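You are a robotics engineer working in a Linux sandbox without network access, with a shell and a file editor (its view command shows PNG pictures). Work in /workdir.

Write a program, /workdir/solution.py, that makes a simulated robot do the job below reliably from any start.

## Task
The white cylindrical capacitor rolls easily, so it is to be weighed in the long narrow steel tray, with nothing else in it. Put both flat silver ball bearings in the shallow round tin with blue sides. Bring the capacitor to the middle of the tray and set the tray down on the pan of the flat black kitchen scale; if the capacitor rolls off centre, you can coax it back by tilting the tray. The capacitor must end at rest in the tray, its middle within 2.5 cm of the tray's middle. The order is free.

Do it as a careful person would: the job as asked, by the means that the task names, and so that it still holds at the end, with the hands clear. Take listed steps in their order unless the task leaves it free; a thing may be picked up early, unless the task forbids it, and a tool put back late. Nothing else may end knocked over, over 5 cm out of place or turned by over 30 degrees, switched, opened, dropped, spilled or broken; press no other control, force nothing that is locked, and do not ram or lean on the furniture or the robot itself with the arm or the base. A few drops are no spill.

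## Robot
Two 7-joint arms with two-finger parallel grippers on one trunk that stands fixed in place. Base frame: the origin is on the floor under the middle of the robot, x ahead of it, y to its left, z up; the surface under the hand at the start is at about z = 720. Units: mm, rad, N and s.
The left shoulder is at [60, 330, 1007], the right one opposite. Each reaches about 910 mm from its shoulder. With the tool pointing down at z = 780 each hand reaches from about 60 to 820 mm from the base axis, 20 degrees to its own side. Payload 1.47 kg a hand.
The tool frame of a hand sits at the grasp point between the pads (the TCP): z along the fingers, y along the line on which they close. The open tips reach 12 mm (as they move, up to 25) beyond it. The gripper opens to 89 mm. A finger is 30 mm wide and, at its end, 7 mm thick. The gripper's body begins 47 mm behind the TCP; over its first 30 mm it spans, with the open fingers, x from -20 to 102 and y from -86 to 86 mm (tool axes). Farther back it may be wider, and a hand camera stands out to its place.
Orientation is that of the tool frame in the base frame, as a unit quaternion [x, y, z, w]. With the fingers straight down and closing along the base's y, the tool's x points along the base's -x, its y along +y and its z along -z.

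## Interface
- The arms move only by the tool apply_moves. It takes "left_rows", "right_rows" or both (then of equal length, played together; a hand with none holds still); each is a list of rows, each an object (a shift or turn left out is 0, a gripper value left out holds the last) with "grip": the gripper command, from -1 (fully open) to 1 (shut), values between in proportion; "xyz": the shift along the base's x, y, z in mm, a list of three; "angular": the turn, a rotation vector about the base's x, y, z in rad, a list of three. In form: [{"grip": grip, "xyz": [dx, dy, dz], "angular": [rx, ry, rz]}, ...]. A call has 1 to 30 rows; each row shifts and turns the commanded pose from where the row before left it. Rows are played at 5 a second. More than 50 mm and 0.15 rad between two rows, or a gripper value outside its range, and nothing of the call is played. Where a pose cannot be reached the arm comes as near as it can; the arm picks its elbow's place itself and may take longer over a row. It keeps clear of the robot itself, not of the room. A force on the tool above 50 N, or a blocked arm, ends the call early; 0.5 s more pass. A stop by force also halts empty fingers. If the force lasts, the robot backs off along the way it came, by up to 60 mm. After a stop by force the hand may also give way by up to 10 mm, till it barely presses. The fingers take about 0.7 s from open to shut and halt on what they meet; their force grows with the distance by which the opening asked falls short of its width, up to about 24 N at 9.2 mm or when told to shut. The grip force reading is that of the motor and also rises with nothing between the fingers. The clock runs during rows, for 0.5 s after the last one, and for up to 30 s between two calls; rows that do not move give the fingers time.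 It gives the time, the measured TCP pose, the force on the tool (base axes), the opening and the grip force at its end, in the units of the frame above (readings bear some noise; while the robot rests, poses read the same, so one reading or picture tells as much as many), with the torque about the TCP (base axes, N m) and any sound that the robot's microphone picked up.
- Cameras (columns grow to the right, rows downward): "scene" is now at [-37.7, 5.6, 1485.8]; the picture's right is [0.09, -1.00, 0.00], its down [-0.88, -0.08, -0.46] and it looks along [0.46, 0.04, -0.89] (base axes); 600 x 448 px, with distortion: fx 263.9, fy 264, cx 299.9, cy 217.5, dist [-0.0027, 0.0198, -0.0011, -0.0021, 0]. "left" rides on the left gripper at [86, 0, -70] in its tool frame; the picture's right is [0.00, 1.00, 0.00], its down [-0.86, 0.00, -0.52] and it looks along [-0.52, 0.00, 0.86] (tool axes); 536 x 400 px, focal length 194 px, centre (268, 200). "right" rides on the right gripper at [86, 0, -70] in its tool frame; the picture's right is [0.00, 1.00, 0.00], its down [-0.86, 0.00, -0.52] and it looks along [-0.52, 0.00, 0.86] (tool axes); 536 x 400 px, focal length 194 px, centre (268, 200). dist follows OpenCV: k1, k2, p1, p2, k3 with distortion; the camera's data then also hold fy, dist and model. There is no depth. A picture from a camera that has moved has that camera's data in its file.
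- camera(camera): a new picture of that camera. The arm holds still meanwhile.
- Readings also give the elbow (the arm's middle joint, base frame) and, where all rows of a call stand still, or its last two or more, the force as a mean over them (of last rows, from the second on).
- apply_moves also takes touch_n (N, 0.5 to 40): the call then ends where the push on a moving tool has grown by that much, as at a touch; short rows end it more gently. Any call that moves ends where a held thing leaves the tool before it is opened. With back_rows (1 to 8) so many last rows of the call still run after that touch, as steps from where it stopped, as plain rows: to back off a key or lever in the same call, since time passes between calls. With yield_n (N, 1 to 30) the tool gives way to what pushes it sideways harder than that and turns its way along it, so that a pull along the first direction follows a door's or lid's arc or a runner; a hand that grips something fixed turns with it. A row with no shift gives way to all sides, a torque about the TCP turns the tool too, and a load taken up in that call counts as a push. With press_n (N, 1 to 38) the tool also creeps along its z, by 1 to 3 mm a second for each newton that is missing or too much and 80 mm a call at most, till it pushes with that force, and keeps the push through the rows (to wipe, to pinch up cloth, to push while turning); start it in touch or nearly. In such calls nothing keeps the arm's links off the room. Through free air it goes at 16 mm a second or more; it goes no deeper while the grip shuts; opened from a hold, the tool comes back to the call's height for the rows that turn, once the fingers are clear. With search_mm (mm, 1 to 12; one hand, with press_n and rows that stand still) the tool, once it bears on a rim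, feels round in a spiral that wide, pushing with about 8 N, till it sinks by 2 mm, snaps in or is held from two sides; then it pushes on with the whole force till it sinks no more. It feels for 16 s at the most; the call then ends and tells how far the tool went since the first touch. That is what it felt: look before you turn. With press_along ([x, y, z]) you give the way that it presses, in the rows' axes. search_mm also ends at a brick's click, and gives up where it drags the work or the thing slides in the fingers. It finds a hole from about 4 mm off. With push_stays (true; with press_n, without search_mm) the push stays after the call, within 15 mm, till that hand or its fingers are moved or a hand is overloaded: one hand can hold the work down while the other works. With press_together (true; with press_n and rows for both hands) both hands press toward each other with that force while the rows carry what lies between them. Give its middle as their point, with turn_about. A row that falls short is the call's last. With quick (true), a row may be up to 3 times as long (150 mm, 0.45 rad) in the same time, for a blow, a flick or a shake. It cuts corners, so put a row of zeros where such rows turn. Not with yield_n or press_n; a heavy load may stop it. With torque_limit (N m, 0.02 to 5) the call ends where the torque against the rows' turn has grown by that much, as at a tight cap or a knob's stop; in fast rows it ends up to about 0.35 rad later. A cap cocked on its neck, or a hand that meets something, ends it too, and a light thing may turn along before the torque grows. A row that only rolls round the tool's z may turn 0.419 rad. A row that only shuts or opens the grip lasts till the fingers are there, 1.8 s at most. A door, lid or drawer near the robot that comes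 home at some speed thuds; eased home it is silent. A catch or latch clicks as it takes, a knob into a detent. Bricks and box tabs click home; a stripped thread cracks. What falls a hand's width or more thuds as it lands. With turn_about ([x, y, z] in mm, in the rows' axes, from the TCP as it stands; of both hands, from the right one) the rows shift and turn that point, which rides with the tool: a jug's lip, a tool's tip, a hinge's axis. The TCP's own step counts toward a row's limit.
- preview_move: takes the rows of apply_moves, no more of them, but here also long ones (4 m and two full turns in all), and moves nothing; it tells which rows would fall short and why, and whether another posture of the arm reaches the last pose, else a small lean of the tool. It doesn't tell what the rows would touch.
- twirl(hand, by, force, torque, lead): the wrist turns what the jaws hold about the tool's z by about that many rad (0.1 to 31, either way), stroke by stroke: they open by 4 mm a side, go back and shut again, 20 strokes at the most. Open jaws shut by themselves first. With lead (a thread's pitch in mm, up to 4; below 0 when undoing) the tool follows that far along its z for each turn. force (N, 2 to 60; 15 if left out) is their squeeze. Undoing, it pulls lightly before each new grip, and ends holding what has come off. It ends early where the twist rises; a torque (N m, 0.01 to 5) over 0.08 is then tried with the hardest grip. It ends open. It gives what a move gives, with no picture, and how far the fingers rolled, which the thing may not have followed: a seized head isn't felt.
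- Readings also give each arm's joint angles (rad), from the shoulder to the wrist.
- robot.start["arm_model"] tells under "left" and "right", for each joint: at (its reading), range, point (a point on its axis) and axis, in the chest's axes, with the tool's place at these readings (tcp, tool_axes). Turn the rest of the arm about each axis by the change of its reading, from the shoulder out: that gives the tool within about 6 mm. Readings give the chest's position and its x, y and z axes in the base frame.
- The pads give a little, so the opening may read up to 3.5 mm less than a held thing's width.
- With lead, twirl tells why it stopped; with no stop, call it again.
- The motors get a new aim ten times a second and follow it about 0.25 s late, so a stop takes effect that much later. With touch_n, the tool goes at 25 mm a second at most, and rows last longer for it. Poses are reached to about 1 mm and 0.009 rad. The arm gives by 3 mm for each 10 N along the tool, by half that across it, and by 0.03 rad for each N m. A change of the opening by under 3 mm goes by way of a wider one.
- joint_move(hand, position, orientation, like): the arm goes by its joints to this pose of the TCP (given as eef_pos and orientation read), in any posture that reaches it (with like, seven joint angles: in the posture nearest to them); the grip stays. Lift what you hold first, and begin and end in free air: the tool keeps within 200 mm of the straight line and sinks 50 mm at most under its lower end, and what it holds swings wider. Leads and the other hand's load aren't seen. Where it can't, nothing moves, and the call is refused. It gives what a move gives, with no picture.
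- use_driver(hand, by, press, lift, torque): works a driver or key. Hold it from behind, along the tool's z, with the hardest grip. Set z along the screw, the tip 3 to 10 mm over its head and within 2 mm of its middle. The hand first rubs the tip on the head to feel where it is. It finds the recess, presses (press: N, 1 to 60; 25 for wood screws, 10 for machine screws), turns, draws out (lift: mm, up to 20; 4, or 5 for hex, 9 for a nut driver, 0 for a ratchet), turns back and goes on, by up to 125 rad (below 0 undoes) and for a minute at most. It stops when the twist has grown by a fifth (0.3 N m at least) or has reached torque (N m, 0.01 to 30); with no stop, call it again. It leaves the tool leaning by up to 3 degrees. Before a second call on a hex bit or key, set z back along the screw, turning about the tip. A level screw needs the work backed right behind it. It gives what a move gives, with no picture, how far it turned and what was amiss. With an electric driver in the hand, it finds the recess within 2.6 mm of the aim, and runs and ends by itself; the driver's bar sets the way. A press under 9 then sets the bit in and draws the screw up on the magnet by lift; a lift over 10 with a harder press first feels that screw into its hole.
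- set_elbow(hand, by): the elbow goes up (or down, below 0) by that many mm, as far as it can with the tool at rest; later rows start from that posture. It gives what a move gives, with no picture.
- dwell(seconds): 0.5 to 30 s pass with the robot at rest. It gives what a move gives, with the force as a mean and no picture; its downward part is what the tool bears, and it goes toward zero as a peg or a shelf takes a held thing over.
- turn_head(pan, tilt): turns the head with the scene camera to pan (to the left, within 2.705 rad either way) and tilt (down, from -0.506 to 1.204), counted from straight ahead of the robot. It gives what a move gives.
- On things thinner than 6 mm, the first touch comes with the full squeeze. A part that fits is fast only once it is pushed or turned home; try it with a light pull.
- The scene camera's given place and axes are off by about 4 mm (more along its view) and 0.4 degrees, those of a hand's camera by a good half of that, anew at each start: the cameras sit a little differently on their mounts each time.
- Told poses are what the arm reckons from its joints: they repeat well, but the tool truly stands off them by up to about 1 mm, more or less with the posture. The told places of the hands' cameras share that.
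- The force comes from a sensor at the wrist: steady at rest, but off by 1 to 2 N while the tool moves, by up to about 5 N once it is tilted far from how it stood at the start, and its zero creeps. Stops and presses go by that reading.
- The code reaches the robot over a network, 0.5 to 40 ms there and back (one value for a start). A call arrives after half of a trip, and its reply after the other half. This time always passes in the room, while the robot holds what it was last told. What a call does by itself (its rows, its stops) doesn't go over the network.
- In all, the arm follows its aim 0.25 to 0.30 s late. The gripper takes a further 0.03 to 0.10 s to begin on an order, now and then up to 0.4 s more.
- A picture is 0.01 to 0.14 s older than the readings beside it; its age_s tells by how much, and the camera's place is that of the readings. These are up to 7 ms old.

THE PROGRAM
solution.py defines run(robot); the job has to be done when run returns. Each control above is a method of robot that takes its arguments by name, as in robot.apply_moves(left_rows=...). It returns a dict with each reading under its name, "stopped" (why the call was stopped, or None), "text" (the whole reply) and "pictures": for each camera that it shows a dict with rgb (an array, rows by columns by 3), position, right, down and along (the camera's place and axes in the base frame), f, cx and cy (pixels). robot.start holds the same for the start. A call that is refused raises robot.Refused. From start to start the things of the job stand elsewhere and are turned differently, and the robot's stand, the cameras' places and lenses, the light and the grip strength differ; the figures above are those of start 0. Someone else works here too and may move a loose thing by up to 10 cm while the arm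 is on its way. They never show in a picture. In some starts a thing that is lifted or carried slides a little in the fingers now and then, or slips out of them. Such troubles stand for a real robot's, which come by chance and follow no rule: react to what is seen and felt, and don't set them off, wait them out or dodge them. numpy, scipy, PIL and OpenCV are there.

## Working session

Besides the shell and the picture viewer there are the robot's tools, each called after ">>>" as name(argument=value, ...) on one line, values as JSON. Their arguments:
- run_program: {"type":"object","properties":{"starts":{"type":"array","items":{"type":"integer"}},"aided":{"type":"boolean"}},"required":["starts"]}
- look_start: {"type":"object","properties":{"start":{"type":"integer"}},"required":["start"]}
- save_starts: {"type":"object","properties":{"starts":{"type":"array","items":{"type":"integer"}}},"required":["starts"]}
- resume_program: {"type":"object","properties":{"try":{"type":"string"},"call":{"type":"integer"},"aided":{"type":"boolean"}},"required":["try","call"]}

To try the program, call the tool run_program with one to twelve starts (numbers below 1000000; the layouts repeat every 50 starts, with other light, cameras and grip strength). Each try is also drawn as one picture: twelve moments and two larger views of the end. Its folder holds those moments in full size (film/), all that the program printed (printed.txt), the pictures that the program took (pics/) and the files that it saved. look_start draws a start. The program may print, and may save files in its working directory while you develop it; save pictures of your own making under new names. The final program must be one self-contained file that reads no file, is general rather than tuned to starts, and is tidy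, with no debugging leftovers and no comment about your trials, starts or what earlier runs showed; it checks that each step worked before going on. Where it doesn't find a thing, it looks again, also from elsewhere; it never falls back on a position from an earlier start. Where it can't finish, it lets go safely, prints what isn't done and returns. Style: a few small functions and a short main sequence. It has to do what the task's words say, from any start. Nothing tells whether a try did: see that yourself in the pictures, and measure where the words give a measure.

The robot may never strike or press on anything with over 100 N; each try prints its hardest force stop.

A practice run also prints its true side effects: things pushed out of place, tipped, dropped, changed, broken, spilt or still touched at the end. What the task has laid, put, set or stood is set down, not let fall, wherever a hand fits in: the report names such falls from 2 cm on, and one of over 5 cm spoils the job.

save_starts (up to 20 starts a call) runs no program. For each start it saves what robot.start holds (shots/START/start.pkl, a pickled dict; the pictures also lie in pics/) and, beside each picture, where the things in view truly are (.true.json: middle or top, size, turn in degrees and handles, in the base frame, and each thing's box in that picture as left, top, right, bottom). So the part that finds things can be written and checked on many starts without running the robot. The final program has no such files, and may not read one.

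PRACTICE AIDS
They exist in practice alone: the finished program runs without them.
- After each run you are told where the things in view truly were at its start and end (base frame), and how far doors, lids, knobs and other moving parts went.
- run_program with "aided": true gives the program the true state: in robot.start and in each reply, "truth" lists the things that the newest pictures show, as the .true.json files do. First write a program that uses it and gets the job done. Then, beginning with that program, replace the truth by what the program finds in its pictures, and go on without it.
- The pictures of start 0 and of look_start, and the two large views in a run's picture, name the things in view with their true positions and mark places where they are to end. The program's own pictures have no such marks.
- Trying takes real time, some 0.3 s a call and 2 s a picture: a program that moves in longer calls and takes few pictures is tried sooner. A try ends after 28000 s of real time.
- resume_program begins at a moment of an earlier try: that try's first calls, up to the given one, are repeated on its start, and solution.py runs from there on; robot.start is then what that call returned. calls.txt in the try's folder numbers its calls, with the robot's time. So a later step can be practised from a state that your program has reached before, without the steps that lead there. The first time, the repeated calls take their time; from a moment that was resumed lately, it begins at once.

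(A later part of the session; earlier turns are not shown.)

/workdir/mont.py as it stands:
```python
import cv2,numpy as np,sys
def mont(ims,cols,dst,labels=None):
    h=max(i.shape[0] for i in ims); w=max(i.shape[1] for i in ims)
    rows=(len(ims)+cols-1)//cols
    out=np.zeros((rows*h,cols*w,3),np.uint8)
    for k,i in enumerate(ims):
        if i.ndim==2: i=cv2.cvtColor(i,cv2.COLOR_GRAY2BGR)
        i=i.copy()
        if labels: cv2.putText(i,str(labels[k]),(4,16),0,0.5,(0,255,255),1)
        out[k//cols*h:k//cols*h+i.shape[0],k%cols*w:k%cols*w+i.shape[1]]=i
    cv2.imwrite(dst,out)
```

View /workdir/runs/047_start1017/film.png

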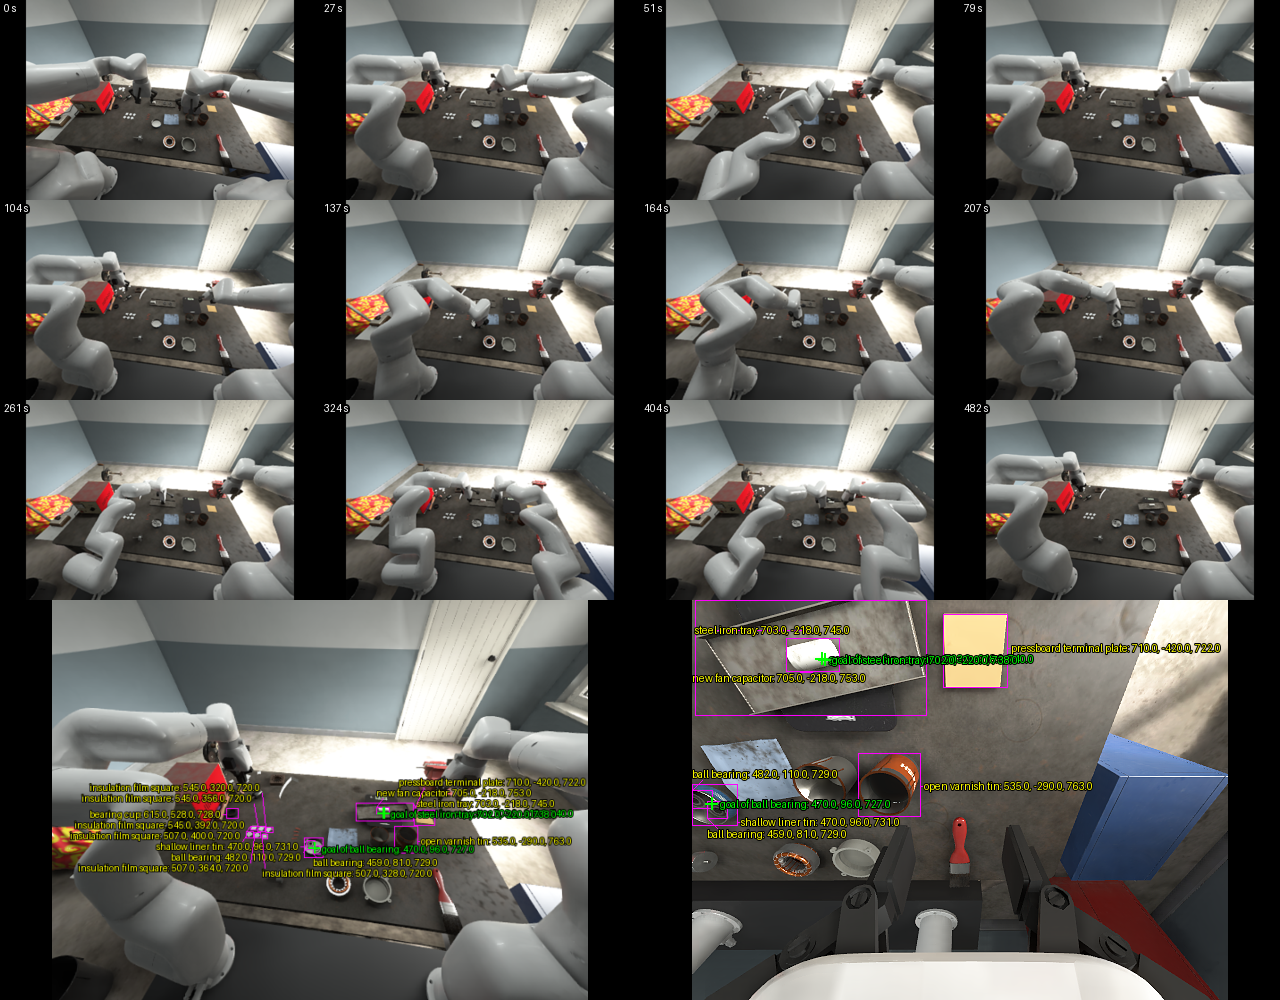

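View /workdir/runs/047_start1022/film.png

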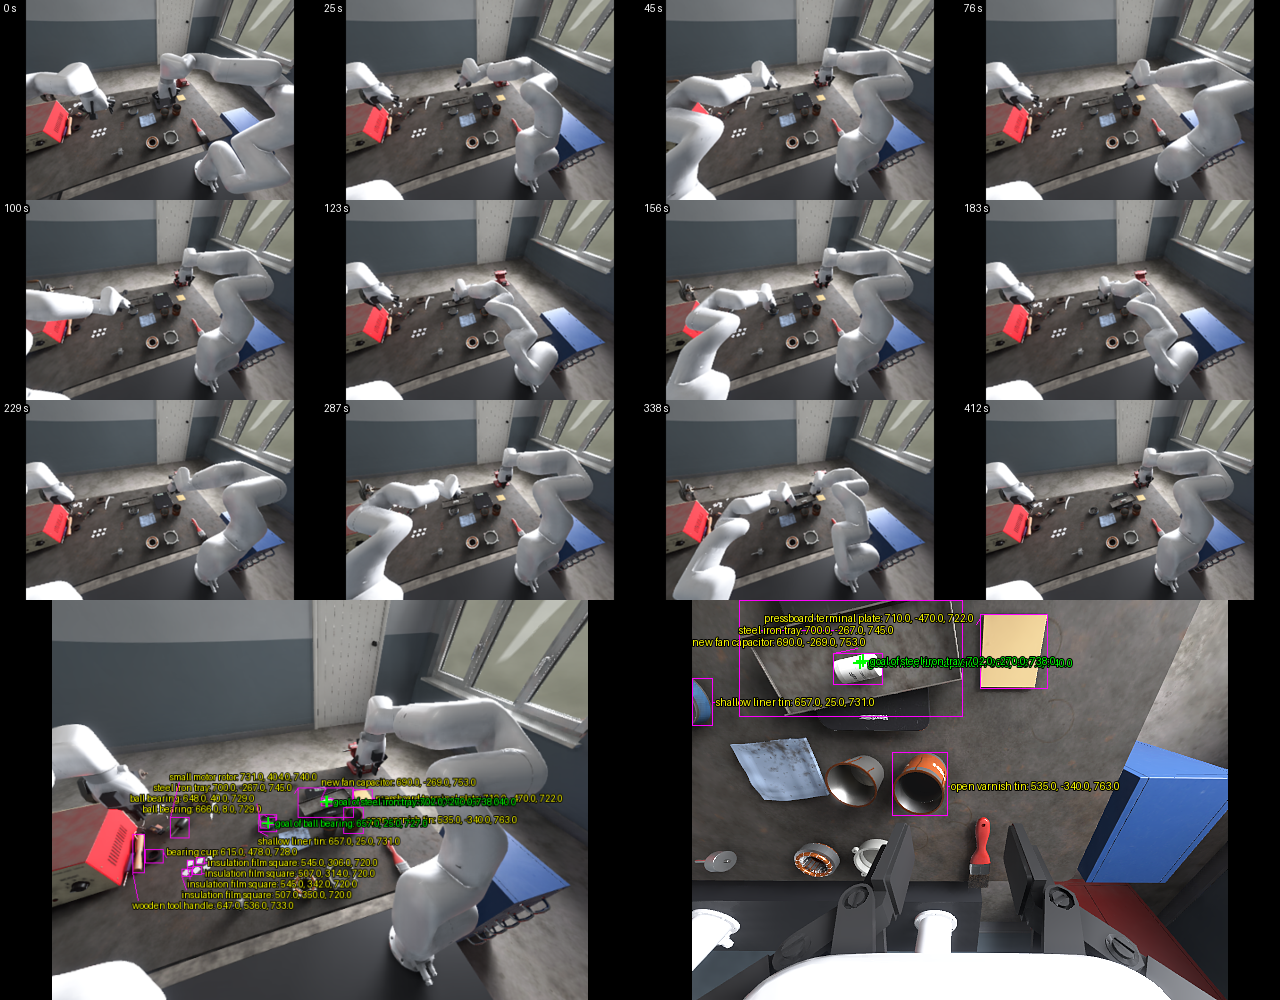

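>>> run_program(starts=[2004,2009,2014,2019,2024,2029,2034,2039,2044,2049])

```text
start 2004: the program ran to its end; ended at 456 s after 267 calls; force stops 0; side effects: none; picture: runs/048_start2004/film.png
truly, at the start (base frame, mm): ball bearing middle [761.0, 51.0, 727.0], turned 52.0 degrees; shallow liner tin middle [561.0, 91.0, 731.0], turned 92.0 degrees; ball bearing middle [723.0, 4.0, 727.0], turned 52.0 degrees; new fan capacitor middle [829.0, 151.0, 734.0], turned 52.0 degrees; steel iron tray top [773.0, 66.0, 722.0], turned 52.0 degrees; steel iron tray middle [773.0, 66.0, 727.0], turned 52.0 degrees; kitchen scale pan top [702.0, -220.0, 738.0], turned 90.0 degrees; open varnish tin middle [535.0, -290.0, 763.0], turned 90.0 degrees; steel varnish cup middle [535.0, -180.0, 751.0], turned 90.0 degrees; fibre slot wedge middle [508.0, 189.0, 721.0], turned 104.0 degrees; fibre slot wedge middle [527.0, 185.0, 721.0], turned 96.0 degrees; fibre slot wedge middle [546.0, 189.0, 721.0], turned 88.0 degrees; insulation film square middle [507.0, 328.0, 720.0], its own corners [[522.0, 322.0, 720.0], [514.0, 343.0, 720.0], [492.0, 335.0, 720.0], [500.0, 313.0, 720.0]], 100% lying open; insulation film square middle [545.0, 320.0, 720.0], its own corners [[550.0, 304.0, 720.0], [561.0, 324.0, 720.0], [540.0, 336.0, 720.0], [529.0, 316.0, 720.0]], 100% lying open; fibre slot wedge middle [565.0, 185.0, 721.0], turned 80.0 degrees; motor shell middle [320.0, -160.0, 734.0], turned 90.0 degrees
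truly, at the end (base frame, mm): ball bearing middle [549.0, 75.0, 729.0], turned 115.0 degrees; shallow liner tin middle [561.0, 89.0, 731.0], turned 91.0 degrees; ball bearing middle [574.0, 103.0, 729.0], turned -81.0 degrees; new fan capacitor middle [702.0, -217.0, 752.0], turned 100.0 degrees; steel iron tray top [702.0, -217.0, 740.0], turned 100.0 degrees; steel iron tray middle [702.0, -217.0, 745.0], turned 100.0 degrees; kitchen scale pan top [702.0, -220.0, 738.0], turned 90.0 degrees; open varnish tin middle [535.0, -290.0, 763.0], turned 90.0 degrees; insulation film square middle [545.0, 392.0, 720.0], its own corners [[558.0, 382.0, 720.0], [556.0, 405.0, 720.0], [532.0, 403.0, 720.0], [534.0, 380.0, 720.0]], 100% lying open; insulation film square middle [545.0, 356.0, 720.0], its own corners [[554.0, 342.0, 720.0], [559.0, 365.0, 720.0], [536.0, 370.0, 720.0], [531.0, 348.0, 720.0]], 100% lying open; insulation film square middle [507.0, 400.0, 720.0], its own corners [[523.0, 403.0, 720.0], [504.0, 417.0, 720.0], [491.0, 397.0, 720.0], [509.0, 384.0, 720.0]], 100% lying open; insulation film square middle [507.0, 364.0, 720.0], its own corners [[523.0, 363.0, 720.0], [509.0, 381.0, 720.0], [490.0, 366.0, 720.0], [504.0, 348.0, 720.0]], 100% lying open; insulation film square middle [545.0, 320.0, 720.0], its own corners [[550.0, 304.0, 720.0], [561.0, 324.0, 720.0], [540.0, 336.0, 720.0], [529.0, 316.0, 720.0]], 100% lying open; insulation film square middle [507.0, 328.0, 720.0], its own corners [[522.0, 322.0, 720.0], [514.0, 343.0, 720.0], [492.0, 335.0, 720.0], [500.0, 313.0, 720.0]], 100% lying open; bearing cup middle [615.0, 528.0, 728.0], turned 90.0 degrees; pressboard terminal plate middle [710.0, -420.0, 722.0], turned 90.0 degrees
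truly, parts that move: kitchen scale tare button slides from 0 (shut) to 2 (open) mm: -0 at the start, -0 to -0 on the way, -0 at the end; vice jaw slides from 0 (shut) to 80 (open) mm: 0 at the start, 0 to 0 on the way, 0 at the end
Done.

start 2009: the program ran to its end; ended at 452 s after 263 calls; force stops 0; side effects: none; picture: runs/048_start2009/film.png
truly, at the start (base frame, mm): ball bearing middle [768.0, 59.0, 727.0], turned 137.0 degrees; shallow liner tin middle [502.0, 111.0, 731.0], turned 44.0 degrees; ball bearing middle [811.0, 17.0, 727.0], turned 137.0 degrees; new fan capacitor middle [674.0, 135.0, 734.0], turned 137.0 degrees; steel iron tray top [753.0, 72.0, 722.0], turned 137.0 degrees; steel iron tray middle [753.0, 72.0, 727.0], turned 137.0 degrees; kitchen scale pan top [702.0, -220.0, 738.0], turned 90.0 degrees; steel varnish cup middle [535.0, -180.0, 751.0], turned 90.0 degrees; open varnish tin middle [535.0, -290.0, 763.0], turned 90.0 degrees; wiping rag middle [534.0, -27.0, 723.0], its own corners [[595.0, -90.0, 723.0], [584.0, 38.0, 723.0], [476.0, 35.0, 724.0], [487.0, -93.0, 723.0]], 100% lying open; motor shell middle [320.0, -160.0, 734.0], turned 90.0 degrees; fan rotor middle [320.0, 219.0, 743.0], turned 90.0 degrees; kitchen scale middle [720.0, -220.0, 729.0], turned 90.0 degrees; rewound round stator middle [320.0, -20.0, 738.0], turned 90.0 degrees; fibre slot wedge middle [508.0, 189.0, 721.0], turned 104.0 degrees; fibre slot wedge middle [527.0, 185.0, 721.0], turned 96.0 degrees
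truly, at the end (base frame, mm): ball bearing middle [491.0, 95.0, 729.0], turned -160.0 degrees; shallow liner tin middle [501.0, 110.0, 731.0], turned 44.0 degrees; ball bearing middle [513.0, 124.0, 729.0], turned 42.0 degrees; new fan capacitor middle [701.0, -216.0, 752.0], turned 90.0 degrees; steel iron tray top [702.0, -216.0, 740.0], turned 90.0 degrees; steel iron tray middle [702.0, -216.0, 745.0], turned 90.0 degrees; kitchen scale pan top [702.0, -220.0, 738.0], turned 90.0 degrees; open varnish tin middle [535.0, -290.0, 763.0], turned 90.0 degrees; insulation film square middle [545.0, 392.0, 720.0], its own corners [[558.0, 382.0, 720.0], [556.0, 405.0, 720.0], [532.0, 403.0, 720.0], [534.0, 380.0, 720.0]], 100% lying open; insulation film square middle [545.0, 356.0, 720.0], its own corners [[554.0, 342.0, 720.0], [559.0, 365.0, 720.0], [536.0, 370.0, 720.0], [531.0, 348.0, 720.0]], 100% lying open; insulation film square middle [507.0, 400.0, 720.0], its own corners [[523.0, 403.0, 720.0], [504.0, 417.0, 720.0], [491.0, 397.0, 720.0], [509.0, 384.0, 720.0]], 100% lying open; insulation film square middle [507.0, 364.0, 720.0], its own corners [[523.0, 363.0, 720.0], [509.0, 381.0, 720.0], [490.0, 366.0, 720.0], [504.0, 348.0, 720.0]], 100% lying open; insulation film square middle [545.0, 320.0, 720.0], its own corners [[550.0, 304.0, 720.0], [561.0, 324.0, 720.0], [540.0, 336.0, 720.0], [529.0, 316.0, 720.0]], 100% lying open; insulation film square middle [507.0, 328.0, 720.0], its own corners [[522.0, 322.0, 720.0], [514.0, 343.0, 720.0], [492.0, 335.0, 720.0], [500.0, 313.0, 720.0]], 100% lying open; bearing cup middle [615.0, 528.0, 728.0], turned 90.0 degrees; pressboard terminal plate middle [710.0, -420.0, 722.0], turned 90.0 degrees
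truly, parts that move: kitchen scale tare button slides from 0 (shut) to 2 (open) mm: -0 at the start, -0 to -0 on the way, -0 at the end
Done.

start 2014: the program ran to its end; ended at 421 s after 237 calls; force stops 0; side effects: none; picture: runs/048_start2014/film.png
truly, at the start (base frame, mm): ball bearing middle [773.0, 29.0, 727.0], turned 110.0 degrees; shallow liner tin middle [475.0, 100.0, 731.0], turned 14.0 degrees; ball bearing middle [793.0, -27.0, 727.0], turned 110.0 degrees; new fan capacitor middle [724.0, 140.0, 734.0], turned 110.0 degrees; steel iron tray top [766.0, 48.0, 722.0], turned 110.0 degrees; steel iron tray middle [766.0, 48.0, 727.0], turned 110.0 degrees; kitchen scale pan top [702.0, -220.0, 738.0], turned 90.0 degrees; fan rotor middle [320.0, 219.0, 743.0], turned 90.0 degrees; steel varnish cup middle [535.0, -180.0, 751.0], turned 90.0 degrees; open varnish tin middle [535.0, -290.0, 763.0], turned 90.0 degrees; motor shell middle [320.0, -160.0, 734.0], turned 90.0 degrees; rewound round stator middle [320.0, -20.0, 738.0], turned 90.0 degrees; insulation film square middle [507.0, 328.0, 720.0], its own corners [[522.0, 322.0, 720.0], [514.0, 343.0, 720.0], [492.0, 335.0, 720.0], [500.0, 313.0, 720.0]], 100% lying open; insulation film square middle [545.0, 320.0, 720.0], its own corners [[550.0, 304.0, 720.0], [561.0, 324.0, 720.0], [540.0, 336.0, 720.0], [529.0, 316.0, 720.0]], 100% lying open; wiping rag middle [534.0, -27.0, 723.0], its own corners [[595.0, -90.0, 723.0], [584.0, 38.0, 723.0], [476.0, 35.0, 724.0], [487.0, -93.0, 723.0]], 100% lying open; insulation film square middle [507.0, 364.0, 720.0], its own corners [[523.0, 363.0, 720.0], [509.0, 381.0, 720.0], [490.0, 366.0, 720.0], [504.0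, 348.0, 720.0]], 100% lying open
truly, at the end (base frame, mm): ball bearing middle [465.0, 82.0, 729.0], turned -168.0 degrees; shallow liner tin middle [475.0, 98.0, 731.0], turned 15.0 degrees; ball bearing middle [487.0, 112.0, 729.0], turned 13.0 degrees; new fan capacitor middle [698.0, -218.0, 753.0], turned 90.0 degrees; steel iron tray top [701.0, -217.0, 740.0], turned 90.0 degrees; steel iron tray middle [701.0, -217.0, 745.0], turned 90.0 degrees; kitchen scale pan top [702.0, -220.0, 738.0], turned 90.0 degrees; open varnish tin middle [535.0, -290.0, 763.0], turned 90.0 degrees; insulation film square middle [545.0, 392.0, 720.0], its own corners [[558.0, 382.0, 720.0], [556.0, 405.0, 720.0], [532.0, 403.0, 720.0], [534.0, 380.0, 720.0]], 100% lying open; insulation film square middle [545.0, 356.0, 720.0], its own corners [[554.0, 342.0, 720.0], [559.0, 365.0, 720.0], [536.0, 370.0, 720.0], [531.0, 348.0, 720.0]], 100% lying open; insulation film square middle [507.0, 400.0, 720.0], its own corners [[523.0, 403.0, 720.0], [504.0, 417.0, 720.0], [491.0, 397.0, 720.0], [509.0, 384.0, 720.0]], 100% lying open; insulation film square middle [507.0, 364.0, 720.0], its own corners [[523.0, 363.0, 720.0], [509.0, 381.0, 720.0], [490.0, 366.0, 720.0], [504.0, 348.0, 720.0]], 100% lying open; insulation film square middle [545.0, 320.0, 720.0], its own corners [[550.0, 304.0, 720.0], [561.0, 324.0, 720.0], [540.0, 336.0, 720.0], [529.0, 316.0, 720.0]], 100% lying open; insulation film square middle [507.0, 328.0, 720.0], its own corners [[522.0, 322.0, 720.0], [514.0, 343.0, 720.0], [492.0, 335.0, 720.0], [500.0, 313.0, 720.0]], 100% lying open; bearing cup middle [615.0, 528.0, 728.0], turned 90.0 degrees; pressboard terminal plate middle [710.0, -420.0, 722.0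], turned 90.0 degrees
truly, parts that move: kitchen scale tare button slides from 0 (shut) to 2 (open) mm: -0 at the start, -0 to -0 on the way, -0 at the end
Done.

start 2019: the program ran to its end; ended at 393 s after 227 calls; force stops 0; side effects: none; picture: runs/048_start2019/film.png
truly, at the start (base frame, mm): ball bearing middle [720.0, 50.0, 727.0], turned 90.0 degrees; shallow liner tin middle [417.0, 91.0, 731.0], turned 107.0 degrees; ball bearing middle [720.0, -10.0, 727.0], turned 90.0 degrees; new fan capacitor middle [711.0, 171.0, 734.0], turned 90.0 degrees; steel iron tray top [720.0, 70.0, 722.0], turned 90.0 degrees; steel iron tray middle [720.0, 70.0, 727.0], turned 90.0 degrees; kitchen scale pan top [702.0, -220.0, 738.0], turned 90.0 degrees; steel varnish cup middle [535.0, -180.0, 751.0], turned 90.0 degrees; motor shell middle [320.0, -160.0, 734.0], turned 90.0 degrees; open varnish tin middle [535.0, -290.0, 763.0], turned 90.0 degrees; fan rotor middle [320.0, 219.0, 743.0], turned 90.0 degrees; wiping rag middle [534.0, -27.0, 723.0], its own corners [[595.0, -90.0, 723.0], [584.0, 38.0, 723.0], [476.0, 35.0, 724.0], [487.0, -93.0, 723.0]], 100% lying open; rewound round stator middle [320.0, -20.0, 738.0], turned 90.0 degrees; fibre slot wedge middle [508.0, 189.0, 721.0], turned 104.0 degrees; fibre slot wedge middle [527.0, 185.0, 721.0], turned 96.0 degrees; fibre slot wedge middle [546.0, 189.0, 721.0], turned 88.0 degrees
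truly, at the end (base frame, mm): ball bearing middle [403.0, 73.0, 729.0], turned 169.0 degrees; shallow liner tin middle [415.0, 88.0, 731.0], turned 107.0 degrees; ball bearing middle [427.0, 102.0, 729.0], turned -7.0 degrees; new fan capacitor middle [700.0, -217.0, 753.0], turned 100.0 degrees; steel iron tray top [703.0, -217.0, 740.0], turned 100.0 degrees; steel iron tray middle [703.0, -217.0, 745.0], turned 100.0 degrees; kitchen scale pan top [702.0, -220.0, 738.0], turned 90.0 degrees; open varnish tin middle [535.0, -290.0, 763.0], turned 90.0 degrees; insulation film square middle [545.0, 392.0, 720.0], its own corners [[558.0, 382.0, 720.0], [556.0, 405.0, 720.0], [532.0, 403.0, 720.0], [534.0, 380.0, 720.0]], 100% lying open; insulation film square middle [545.0, 356.0, 720.0], its own corners [[554.0, 342.0, 720.0], [559.0, 365.0, 720.0], [536.0, 370.0, 720.0], [531.0, 348.0, 720.0]], 100% lying open; insulation film square middle [507.0, 400.0, 720.0], its own corners [[523.0, 403.0, 720.0], [504.0, 417.0, 720.0], [491.0, 397.0, 720.0], [509.0, 384.0, 720.0]], 100% lying open; insulation film square middle [507.0, 364.0, 720.0], its own corners [[523.0, 363.0, 720.0], [509.0, 381.0, 720.0], [490.0, 366.0, 720.0], [504.0, 348.0, 720.0]], 100% lying open; insulation film square middle [545.0, 320.0, 720.0], its own corners [[550.0, 304.0, 720.0], [561.0, 324.0, 720.0], [540.0, 336.0, 720.0], [529.0, 316.0, 720.0]], 100% lying open; insulation film square middle [507.0, 328.0, 720.0], its own corners [[522.0, 322.0, 720.0], [514.0, 343.0, 720.0], [492.0, 335.0, 720.0], [500.0, 313.0, 720.0]], 100% lying open; bearing cup middle [615.0, 528.0, 728.0], turned 90.0 degrees; pressboard terminal plate middle [710.0, -420.0, 722.0], turned 90.0 degrees
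truly, parts that move: kitchen scale tare button slides from 0 (shut) to 2 (open) mm: -0 at the start, -0 to -0 on the way, -0 at the end
Done.

start 2024: the program ran to its end; ended at 370 s after 217 calls; force stops 0; side effects: none; picture: runs/048_start2024/film.png
truly, at the start (base frame, mm): ball bearing middle [720.0, 50.0, 727.0], turned 90.0 degrees; shallow liner tin middle [592.0, 106.0, 731.0], turned -39.0 degrees; ball bearing middle [720.0, -10.0, 727.0], turned 90.0 degrees; new fan capacitor middle [711.0, 171.0, 734.0], turned 90.0 degrees; steel iron tray top [720.0, 70.0, 722.0], turned 90.0 degrees; steel iron tray middle [720.0, 70.0, 727.0], turned 90.0 degrees; kitchen scale pan top [702.0, -220.0, 738.0], turned 90.0 degrees; steel varnish cup middle [535.0, -180.0, 751.0], turned 90.0 degrees; fan rotor middle [320.0, 219.0, 743.0], turned 90.0 degrees; fibre slot wedge middle [508.0, 189.0, 721.0], turned 104.0 degrees; fibre slot wedge middle [527.0, 185.0, 721.0], turned 96.0 degrees; motor shell middle [320.0, -160.0, 734.0], turned 90.0 degrees; wiping rag middle [534.0, -27.0, 723.0], its own corners [[595.0, -91.0, 723.0], [584.0, 38.0, 723.0], [476.0, 35.0, 724.0], [487.0, -94.0, 723.0]], 100% lying open; rewound round stator middle [320.0, -20.0, 738.0], turned 90.0 degrees; open varnish tin middle [535.0, -290.0, 763.0], turned 90.0 degrees; insulation film square middle [507.0, 328.0, 720.0], its own corners [[522.0, 322.0, 720.0], [514.0, 343.0, 720.0], [492.0, 334.0, 720.0], [500.0, 313.0, 720.0]], 100% lying open
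truly, at the end (base frame, mm): ball bearing middle [583.0, 85.0, 729.0], turned 179.0 degrees; shallow liner tin middle [591.0, 102.0, 731.0], turned -39.0 degrees; ball bearing middle [600.0, 117.0, 729.0], turned 4.0 degrees; new fan capacitor middle [696.0, -220.0, 753.0], turned 100.0 degrees; steel iron tray top [703.0, -219.0, 740.0], turned 100.0 degrees; steel iron tray middle [703.0, -219.0, 745.0], turned 100.0 degrees; kitchen scale pan top [702.0, -220.0, 738.0], turned 90.0 degrees; open varnish tin middle [535.0, -290.0, 763.0], turned 90.0 degrees; insulation film square middle [545.0, 392.0, 720.0], its own corners [[558.0, 381.0, 720.0], [556.0, 404.0, 720.0], [532.0, 403.0, 720.0], [534.0, 380.0, 720.0]], 100% lying open; insulation film square middle [545.0, 356.0, 720.0], its own corners [[554.0, 342.0, 720.0], [559.0, 365.0, 720.0], [536.0, 370.0, 720.0], [531.0, 348.0, 720.0]], 100% lying open; insulation film square middle [507.0, 400.0, 720.0], its own corners [[523.0, 403.0, 720.0], [504.0, 416.0, 720.0], [491.0, 397.0, 720.0], [510.0, 384.0, 720.0]], 100% lying open; insulation film square middle [507.0, 364.0, 720.0], its own corners [[524.0, 362.0, 720.0], [509.0, 380.0, 720.0], [490.0, 366.0, 720.0], [505.0, 348.0, 720.0]], 100% lying open; insulation film square middle [545.0, 320.0, 720.0], its own corners [[550.0, 304.0, 720.0], [561.0, 324.0, 720.0], [540.0, 336.0, 720.0], [529.0, 316.0, 720.0]], 100% lying open; insulation film square middle [507.0, 328.0, 720.0], its own corners [[522.0, 322.0, 720.0], [514.0, 343.0, 720.0], [492.0, 334.0, 720.0], [500.0, 313.0, 720.0]], 100% lying open; bearing cup middle [615.0, 528.0, 728.0], turned 90.0 degrees; pressboard terminal plate middle [710.0, -420.0, 722.0], turned 90.0 degrees
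truly, parts that move: kitchen scale tare button slides from 0 (shut) to 2 (open) mm: -0 at the start, -0 to -0 on the way, -0 at the end; vice jaw slides from 0 (shut) to 80 (open) mm: 0 at the start, 0 to 0 on the way, 0 at the end
Done.

start 2029: the program ran to its end; ended at 732 s after 414 calls; force stops 0; side effects: none; picture: runs/048_start2029/film.png
truly, at the start (base frame, mm): ball bearing middle [720.0, 50.0, 727.0], turned 90.0 degrees; shallow liner tin middle [559.0, 99.0, 731.0], turned -109.0 degrees; ball bearing middle [720.0, -10.0, 727.0], turned 90.0 degrees; new fan capacitor middle [711.0, 171.0, 734.0], turned 90.0 degrees; steel iron tray top [720.0, 70.0, 722.0], turned 90.0 degrees; steel iron tray middle [720.0, 70.0, 727.0], turned 90.0 degrees; kitchen scale pan top [702.0, -220.0, 738.0], turned 90.0 degrees; steel varnish cup middle [535.0, -180.0, 751.0], turned 90.0 degrees; open varnish tin middle [535.0, -290.0, 763.0], turned 90.0 degrees; insulation film square middle [507.0, 328.0, 720.0], its own corners [[522.0, 322.0, 720.0], [514.0, 343.0, 720.0], [492.0, 335.0, 720.0], [500.0, 313.0, 720.0]], 100% lying open; fibre slot wedge middle [508.0, 189.0, 721.0], turned 104.0 degrees; insulation film square middle [545.0, 320.0, 720.0], its own corners [[550.0, 304.0, 720.0], [561.0, 324.0, 720.0], [540.0, 336.0, 720.0], [529.0, 316.0, 720.0]], 100% lying open; wiping rag middle [534.0, -27.0, 723.0], its own corners [[595.0, -90.0, 723.0], [584.0, 38.0, 723.0], [476.0, 35.0, 724.0], [487.0, -93.0, 723.0]], 100% lying open; insulation film square middle [507.0, 364.0, 720.0], its own corners [[523.0, 363.0, 720.0], [509.0, 381.0, 720.0], [490.0, 366.0, 720.0], [504.0, 348.0, 720.0]], 100% lying open; fibre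 slot wedge middle [527.0, 185.0, 721.0], turned 96.0 degrees; fan rotor middle [320.0, 219.0, 743.0], turned 90.0 degrees
truly, at the end (base frame, mm): ball bearing middle [550.0, 80.0, 729.0], turned 178.0 degrees; shallow liner tin middle [559.0, 97.0, 731.0], turned -110.0 degrees; ball bearing middle [568.0, 112.0, 729.0], turned 6.0 degrees; new fan capacitor middle [706.0, -218.0, 753.0], turned 99.0 degrees; steel iron tray top [702.0, -219.0, 740.0], turned 100.0 degrees; steel iron tray middle [702.0, -219.0, 745.0], turned 100.0 degrees; kitchen scale pan top [702.0, -221.0, 738.0], turned 90.0 degrees; open varnish tin middle [535.0, -290.0, 763.0], turned 90.0 degrees; insulation film square middle [545.0, 392.0, 720.0], its own corners [[558.0, 382.0, 720.0], [556.0, 405.0, 720.0], [532.0, 403.0, 720.0], [534.0, 380.0, 720.0]], 100% lying open; insulation film square middle [545.0, 356.0, 720.0], its own corners [[554.0, 342.0, 720.0], [559.0, 365.0, 720.0], [536.0, 370.0, 720.0], [531.0, 348.0, 720.0]], 100% lying open; insulation film square middle [507.0, 400.0, 720.0], its own corners [[523.0, 403.0, 720.0], [504.0, 417.0, 720.0], [491.0, 397.0, 720.0], [509.0, 384.0, 720.0]], 100% lying open; insulation film square middle [507.0, 364.0, 720.0], its own corners [[523.0, 363.0, 720.0], [509.0, 381.0, 720.0], [490.0, 366.0, 720.0], [504.0, 348.0, 720.0]], 100% lying open; insulation film square middle [545.0, 320.0, 720.0], its own corners [[550.0, 304.0, 720.0], [561.0, 324.0, 720.0], [540.0, 336.0, 720.0], [529.0, 316.0, 720.0]], 100% lying open; insulation film square middle [507.0, 328.0, 720.0], its own corners [[522.0, 322.0, 720.0], [514.0, 343.0, 720.0], [492.0, 335.0, 720.0], [500.0, 313.0, 720.0]], 100% lying open; bearing cup middle [615.0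, 528.0, 728.0], turned 90.0 degrees; pressboard terminal plate middle [710.0, -420.0, 722.0], turned 90.0 degrees
truly, parts that move: kitchen scale tare button slides from 0 (shut) to 2 (open) mm: -0 at the start, -0 to -0 on the way, -0 at the end; vice jaw slides from 0 (shut) to 80 (open) mm: 0 at the start, 0 to 0 on the way, 0 at the end
tray_on_scale: the fingers lost their hold
tray_on_scale: the fingers lost their hold
tray_on_scale: the tray is no longer where it was
tray_on_scale: the tray is no longer where it was
tray_on_scale: the tray is no longer where it was
Done.

start 2034: the program ran to its end; ended at 419 s after 236 calls; force stops 0; side effects: none; picture: runs/048_start2034/film.png
truly, at the start (base frame, mm): ball bearing middle [672.0, -22.0, 727.0], turned 95.0 degrees; shallow liner tin middle [468.0, 78.0, 731.0], turned -93.0 degrees; ball bearing middle [676.0, -81.0, 727.0], turned 95.0 degrees; new fan capacitor middle [653.0, 98.0, 734.0], turned 95.0 degrees; steel iron tray top [670.0, -2.0, 722.0], turned 95.0 degrees; steel iron tray middle [670.0, -2.0, 727.0], turned 95.0 degrees; kitchen scale pan top [702.0, -270.0, 738.0], turned 90.0 degrees; fan rotor middle [320.0, 169.0, 743.0], turned 90.0 degrees; steel varnish cup middle [535.0, -230.0, 751.0], turned 90.0 degrees; fibre slot wedge middle [508.0, 139.0, 721.0], turned 104.0 degrees; motor shell middle [320.0, -210.0, 734.0], turned 90.0 degrees; fibre slot wedge middle [527.0, 135.0, 721.0], turned 96.0 degrees; fibre slot wedge middle [546.0, 139.0, 721.0], turned 88.0 degrees; open varnish tin middle [535.0, -340.0, 763.0], turned 90.0 degrees; insulation film square middle [507.0, 278.0, 720.0], its own corners [[522.0, 272.0, 720.0], [514.0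, 293.0, 720.0], [492.0, 285.0, 720.0], [500.0, 263.0, 720.0]], 100% lying open; rewound round stator middle [320.0, -70.0, 738.0], turned 90.0 degrees
truly, at the end (base frame, mm): ball bearing middle [480.0, 60.0, 729.0], turned -173.0 degrees; shallow liner tin middle [470.0, 76.0, 731.0], turned -94.0 degrees; ball bearing middle [460.0, 91.0, 729.0], turned 23.0 degrees; new fan capacitor middle [711.0, -267.0, 753.0], turned 100.0 degrees; steel iron tray top [704.0, -267.0, 740.0], turned 100.0 degrees; steel iron tray middle [704.0, -267.0, 745.0], turned 100.0 degrees; kitchen scale pan top [702.0, -270.0, 738.0], turned 90.0 degrees; open varnish tin middle [535.0, -340.0, 763.0], turned 90.0 degrees; bearing cup middle [615.0, 478.0, 728.0], turned 90.0 degrees; insulation film square middle [545.0, 342.0, 720.0], its own corners [[558.0, 332.0, 720.0], [556.0, 355.0, 720.0], [532.0, 353.0, 720.0], [534.0, 330.0, 720.0]], 100% lying open; insulation film square middle [507.0, 350.0, 720.0], its own corners [[523.0, 353.0, 720.0], [504.0, 367.0, 720.0], [491.0, 347.0, 720.0], [509.0, 334.0, 720.0]], 100% lying open; insulation film square middle [545.0, 306.0, 720.0], its own corners [[554.0, 292.0, 720.0], [559.0, 315.0, 720.0], [536.0, 320.0, 720.0], [531.0, 298.0, 720.0]], 100% lying open; insulation film square middle [507.0, 314.0, 720.0], its own corners [[523.0, 313.0, 720.0], [509.0, 331.0, 720.0], [490.0, 316.0, 720.0], [505.0, 298.0, 720.0]], 100% lying open; small motor rotor middle [731.0, 404.0, 740.0], turned 152.0 degrees; wooden tool handle middle [647.0, 536.0, 733.0], turned -168.0 degrees; pressboard terminal plate middle [710.0, -470.0, 722.0], turned 90.0 degrees
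truly, parts that move: kitchen scale tare button slides from 0 (shut) to 2 (open) mm: -0 at the start, -0 to -0 on the way, -0 at the end
Done.

start 2039: the program ran to its end; ended at 567 s after 325 calls; force stops 0; side effects: none; picture: runs/048_start2039/film.png
truly, at the start (base frame, mm): ball bearing middle [720.0, 50.0, 727.0], turned 90.0 degrees; shallow liner tin middle [425.0, 123.0, 731.0], turned -117.0 degrees; ball bearing middle [720.0, -10.0, 727.0], turned 90.0 degrees; new fan capacitor middle [711.0, 171.0, 734.0], turned 90.0 degrees; steel iron tray top [720.0, 70.0, 722.0], turned 90.0 degrees; steel iron tray middle [720.0, 70.0, 727.0], turned 90.0 degrees; kitchen scale pan top [702.0, -220.0, 738.0], turned 90.0 degrees; steel varnish cup middle [535.0, -180.0, 751.0], turned 90.0 degrees; open varnish tin middle [535.0, -290.0, 763.0], turned 90.0 degrees; wiping rag middle [534.0, -27.0, 723.0], its own corners [[595.0, -91.0, 723.0], [584.0, 38.0, 723.0], [476.0, 35.0, 724.0], [487.0, -94.0, 723.0]], 100% lying open; motor shell middle [320.0, -160.0, 734.0], turned 90.0 degrees; rewound round stator middle [320.0, -20.0, 738.0], turned 90.0 degrees; kitchen scale middle [720.0, -220.0, 729.0], turned 90.0 degrees; fibre slot wedge middle [508.0, 189.0, 721.0], turned 104.0 degrees; fibre slot wedge middle [527.0, 185.0, 721.0], turned 96.0 degrees; fan rotor middle [320.0, 219.0, 743.0], turned 90.0 degrees
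truly, at the end (base frame, mm): ball bearing middle [414.0, 105.0, 729.0], turned 175.0 degrees; shallow liner tin middle [425.0, 121.0, 731.0], turned -117.0 degrees; ball bearing middle [436.0, 134.0, 729.0], turned -5.0 degrees; new fan capacitor middle [711.0, -215.0, 753.0], turned 100.0 degrees; steel iron tray top [701.0, -218.0, 740.0], turned 100.0 degrees; steel iron tray middle [701.0, -218.0, 745.0], turned 100.0 degrees; kitchen scale pan top [702.0, -220.0, 738.0], turned 90.0 degrees; open varnish tin middle [535.0, -290.0, 763.0], turned 90.0 degrees; insulation film square middle [545.0, 392.0, 720.0], its own corners [[558.0, 381.0, 720.0], [556.0, 404.0, 720.0], [532.0, 403.0, 720.0], [534.0, 380.0, 720.0]], 100% lying open; insulation film square middle [545.0, 356.0, 720.0], its own corners [[554.0, 342.0, 720.0], [559.0, 365.0, 720.0], [536.0, 370.0, 720.0], [531.0, 348.0, 720.0]], 100% lying open; insulation film square middle [507.0, 400.0, 720.0], its own corners [[523.0, 403.0, 720.0], [504.0, 416.0, 720.0], [491.0, 397.0, 720.0], [510.0, 384.0, 720.0]], 100% lying open; insulation film square middle [507.0, 364.0, 720.0], its own corners [[524.0, 362.0, 720.0], [509.0, 380.0, 720.0], [490.0, 366.0, 720.0], [505.0, 348.0, 720.0]], 100% lying open; insulation film square middle [545.0, 320.0, 720.0], its own corners [[550.0, 304.0, 720.0], [561.0, 324.0, 720.0], [540.0, 336.0, 720.0], [529.0, 316.0, 720.0]], 100% lying open; insulation film square middle [507.0, 328.0, 720.0], its own corners [[522.0, 322.0, 720.0], [514.0, 343.0, 720.0], [492.0, 334.0, 720.0], [500.0, 313.0, 720.0]], 100% lying open; bearing cup middle [615.0, 528.0, 728.0], turned 90.0 degrees; pressboard terminal plate middle [710.0, -420.0, 722.0], turned 90.0 degrees
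truly, parts that move: kitchen scale tare button slides from 0 (shut) to 2 (open) mm: -0 at the start, -0 to -0 on the way, -0 at the end
tray_on_scale: the fingers lost their hold
tray_on_scale: stopped in row 10 (left hand): the held thing left the tool; the commanded pose is now the measured one
tray_on_scale: stopped in row 11 (left hand): the held thing left the tool; the commanded pose is now the measured one
Done.

start 2044: the program ran to its end; ended at 396 s after 231 calls; force stops 0; side effects: none; picture: runs/048_start2044/film.png
truly, at the start (base frame, mm): ball bearing middle [679.0, 53.0, 727.0], turned 91.0 degrees; shallow liner tin middle [469.0, 115.0, 731.0], turned 58.0 degrees; ball bearing middle [681.0, -7.0, 727.0], turned 91.0 degrees; new fan capacitor middle [668.0, 174.0, 734.0], turned 91.0 degrees; steel iron tray top [679.0, 73.0, 722.0], turned 91.0 degrees; steel iron tray middle [679.0, 73.0, 727.0], turned 91.0 degrees; kitchen scale pan top [702.0, -220.0, 738.0], turned 90.0 degrees; insulation film square middle [545.0, 320.0, 720.0], its own corners [[550.0, 304.0, 720.0], [561.0, 324.0, 720.0], [540.0, 336.0, 720.0], [529.0, 316.0, 720.0]], 100% lying open; steel varnish cup middle [535.0, -180.0, 751.0], turned 90.0 degrees; insulation film square middle [545.0, 356.0, 720.0], its own corners [[554.0, 342.0, 720.0], [559.0, 365.0, 720.0], [536.0, 370.0, 720.0], [531.0, 348.0, 720.0]], 100% lying open; insulation film square middle [507.0, 328.0, 720.0], its own corners [[522.0, 322.0, 720.0], [514.0, 343.0, 720.0], [492.0, 335.0, 720.0], [500.0, 313.0, 720.0]], 100% lying open; open varnish tin middle [535.0, -290.0, 763.0], turned 90.0 degrees; insulation film square middle [545.0, 392.0, 720.0],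 its own corners [[558.0, 382.0, 720.0], [556.0, 405.0, 720.0], [532.0, 403.0, 720.0], [534.0, 380.0, 720.0]], 100% lying open; insulation film square middle [507.0, 364.0, 720.0], its own corners [[523.0, 363.0, 720.0], [509.0, 381.0, 720.0], [490.0, 366.0, 720.0], [504.0, 348.0, 720.0]], 100% lying open; motor shell middle [320.0, -160.0, 734.0], turned 90.0 degrees; fibre slot wedge middle [565.0, 185.0, 721.0], turned 80.0 degrees
truly, at the end (base frame, mm): ball bearing middle [459.0, 97.0, 729.0], turned 176.0 degrees; shallow liner tin middle [470.0, 113.0, 731.0], turned 59.0 degrees; ball bearing middle [482.0, 127.0, 729.0], turned -26.0 degrees; new fan capacitor middle [696.0, -216.0, 753.0], turned 100.0 degrees; steel iron tray top [705.0, -220.0, 740.0], turned 100.0 degrees; steel iron tray middle [705.0, -220.0, 745.0], turned 100.0 degrees; kitchen scale pan top [702.0, -220.0, 738.0], turned 90.0 degrees; open varnish tin middle [535.0, -290.0, 763.0], turned 90.0 degrees; insulation film square middle [545.0, 392.0, 720.0], its own corners [[558.0, 382.0, 720.0], [556.0, 405.0, 720.0], [532.0, 403.0, 720.0], [534.0, 380.0, 720.0]], 100% lying open; insulation film square middle [545.0, 356.0, 720.0], its own corners [[554.0, 342.0, 720.0], [559.0, 365.0, 720.0], [536.0, 370.0, 720.0], [531.0, 348.0, 720.0]], 100% lying open; insulation film square middle [507.0, 400.0, 720.0], its own corners [[523.0, 403.0, 720.0], [504.0, 417.0, 720.0], [491.0, 397.0, 720.0], [509.0, 384.0, 720.0]], 100% lying open; insulation film square middle [507.0, 364.0, 720.0], its own corners [[523.0, 363.0, 720.0], [509.0, 381.0, 720.0], [490.0, 366.0, 720.0], [504.0, 348.0, 720.0]], 100% lying open; insulation film square middle [545.0, 320.0, 720.0], its own corners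 [[550.0, 304.0, 720.0], [561.0, 324.0, 720.0], [540.0, 336.0, 720.0], [529.0, 316.0, 720.0]], 100% lying open; insulation film square middle [507.0, 328.0, 720.0], its own corners [[522.0, 322.0, 720.0], [514.0, 343.0, 720.0], [492.0, 335.0, 720.0], [500.0, 313.0, 720.0]], 100% lying open; bearing cup middle [615.0, 528.0, 728.0], turned 90.0 degrees; pressboard terminal plate middle [710.0, -420.0, 722.0], turned 90.0 degrees
truly, parts that move: kitchen scale tare button slides from 0 (shut) to 2 (open) mm: -0 at the start, -0 to -0 on the way, -0 at the end; vice jaw slides from 0 (shut) to 80 (open) mm: 0 at the start, 0 to 0 on the way, 0 at the end
Done.

start 2049: the program ran to its end; ended at 406 s after 241 calls; force stops 0; side effects: none; picture: runs/048_start2049/film.png
truly, at the start (base frame, mm): ball bearing middle [757.0, 82.0, 727.0], turned 95.0 degrees; shallow liner tin middle [459.0, 154.0, 731.0], turned 94.0 degrees; ball bearing middle [762.0, 23.0, 727.0], turned 95.0 degrees; new fan capacitor middle [738.0, 202.0, 734.0], turned 95.0 degrees; steel iron tray top [755.0, 102.0, 722.0], turned 95.0 degrees; steel iron tray middle [755.0, 102.0, 727.0], turned 95.0 degrees; kitchen scale pan top [702.0, -170.0, 738.0], turned 90.0 degrees; steel varnish cup middle [535.0, -130.0, 751.0], turned 90.0 degrees; open varnish tin middle [535.0, -240.0, 763.0], turned 90.0 degrees; wiping rag middle [534.0, 23.0, 723.0], its own corners [[595.0, -40.0, 723.0], [584.0, 88.0, 723.0], [476.0, 85.0, 724.0], [487.0, -43.0, 723.0]], 100% lying open; motor shell middle [320.0, -110.0, 734.0], turned 90.0 degrees; rewound round stator middle [320.0, 30.0, 738.0], turned 90.0 degrees; fan rotor middle [320.0, 269.0, 743.0], turned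 90.0 degrees; kitchen scale middle [720.0, -170.0, 729.0], turned 90.0 degrees; fibre slot wedge middle [508.0, 239.0, 721.0], turned 104.0 degrees; fibre slot wedge middle [527.0, 235.0, 721.0], turned 96.0 degrees
truly, at the end (base frame, mm): ball bearing middle [449.0, 135.0, 729.0], turned 161.0 degrees; shallow liner tin middle [458.0, 152.0, 731.0], turned 95.0 degrees; ball bearing middle [467.0, 165.0, 729.0], turned 3.0 degrees; new fan capacitor middle [695.0, -167.0, 753.0], turned 90.0 degrees; steel iron tray top [703.0, -167.0, 740.0], turned 90.0 degrees; steel iron tray middle [703.0, -167.0, 745.0], turned 90.0 degrees; kitchen scale pan top [702.0, -170.0, 738.0], turned 90.0 degrees; insulation film square middle [545.0, 406.0, 720.0], its own corners [[554.0, 392.0, 720.0], [559.0, 415.0, 720.0], [536.0, 420.0, 720.0], [531.0, 398.0, 720.0]], 100% lying open; insulation film square middle [545.0, 370.0, 720.0], its own corners [[550.0, 354.0, 720.0], [561.0, 374.0, 720.0], [540.0, 386.0, 720.0], [529.0, 366.0, 720.0]], 100% lying open; insulation film square middle [545.0, 442.0, 720.0], its own corners [[558.0, 432.0, 720.0], [556.0, 455.0, 720.0], [532.0, 453.0, 720.0], [534.0, 430.0, 720.0]], 100% lying open; insulation film square middle [507.0, 414.0, 720.0], its own corners [[523.0, 413.0, 720.0], [509.0, 431.0, 720.0], [490.0, 416.0, 720.0], [504.0, 398.0, 720.0]], 100% lying open; insulation film square middle [507.0, 378.0, 720.0], its own corners [[522.0, 372.0, 720.0], [514.0, 393.0, 720.0], [492.0, 385.0, 720.0], [500.0, 363.0, 720.0]], 100% lying open; insulation film square middle [507.0, 450.0, 720.0], its own corners [[523.0, 453.0, 720.0], [504.0, 467.0, 720.0], [491.0, 447.0, 720.0], [509.0, 434.0, 720.0]], 100% lying open; open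 varnish tin middle [535.0, -240.0, 763.0], turned 90.0 degrees; pressboard terminal plate middle [710.0, -370.0, 722.0], turned 90.0 degrees; small motor rotor middle [731.0, 504.0, 740.0], turned 152.0 degrees
truly, parts that move: kitchen scale tare button slides from 0 (shut) to 2 (open) mm: -0 at the start, -0 to -0 on the way, -0 at the end
Done.
```

```bash
cd /workdir; cmp solution.py final.py && echo same; ls runs/048_start2029/pics | grep png | wc -l; python3 - <<'E'
import glob,cv2
from mont import *
f=sorted(glob.glob('runs/048_start2029/pics/*.png'))
f=[x for x in f if 'scene' not in x]
sel=f[44:68:2]
mont([cv2.imread(x)[:350,:536] for x in sel],3,'v/a.png',[x.split('/')[-1] for x in sel])
E
```

```text
same
96
```

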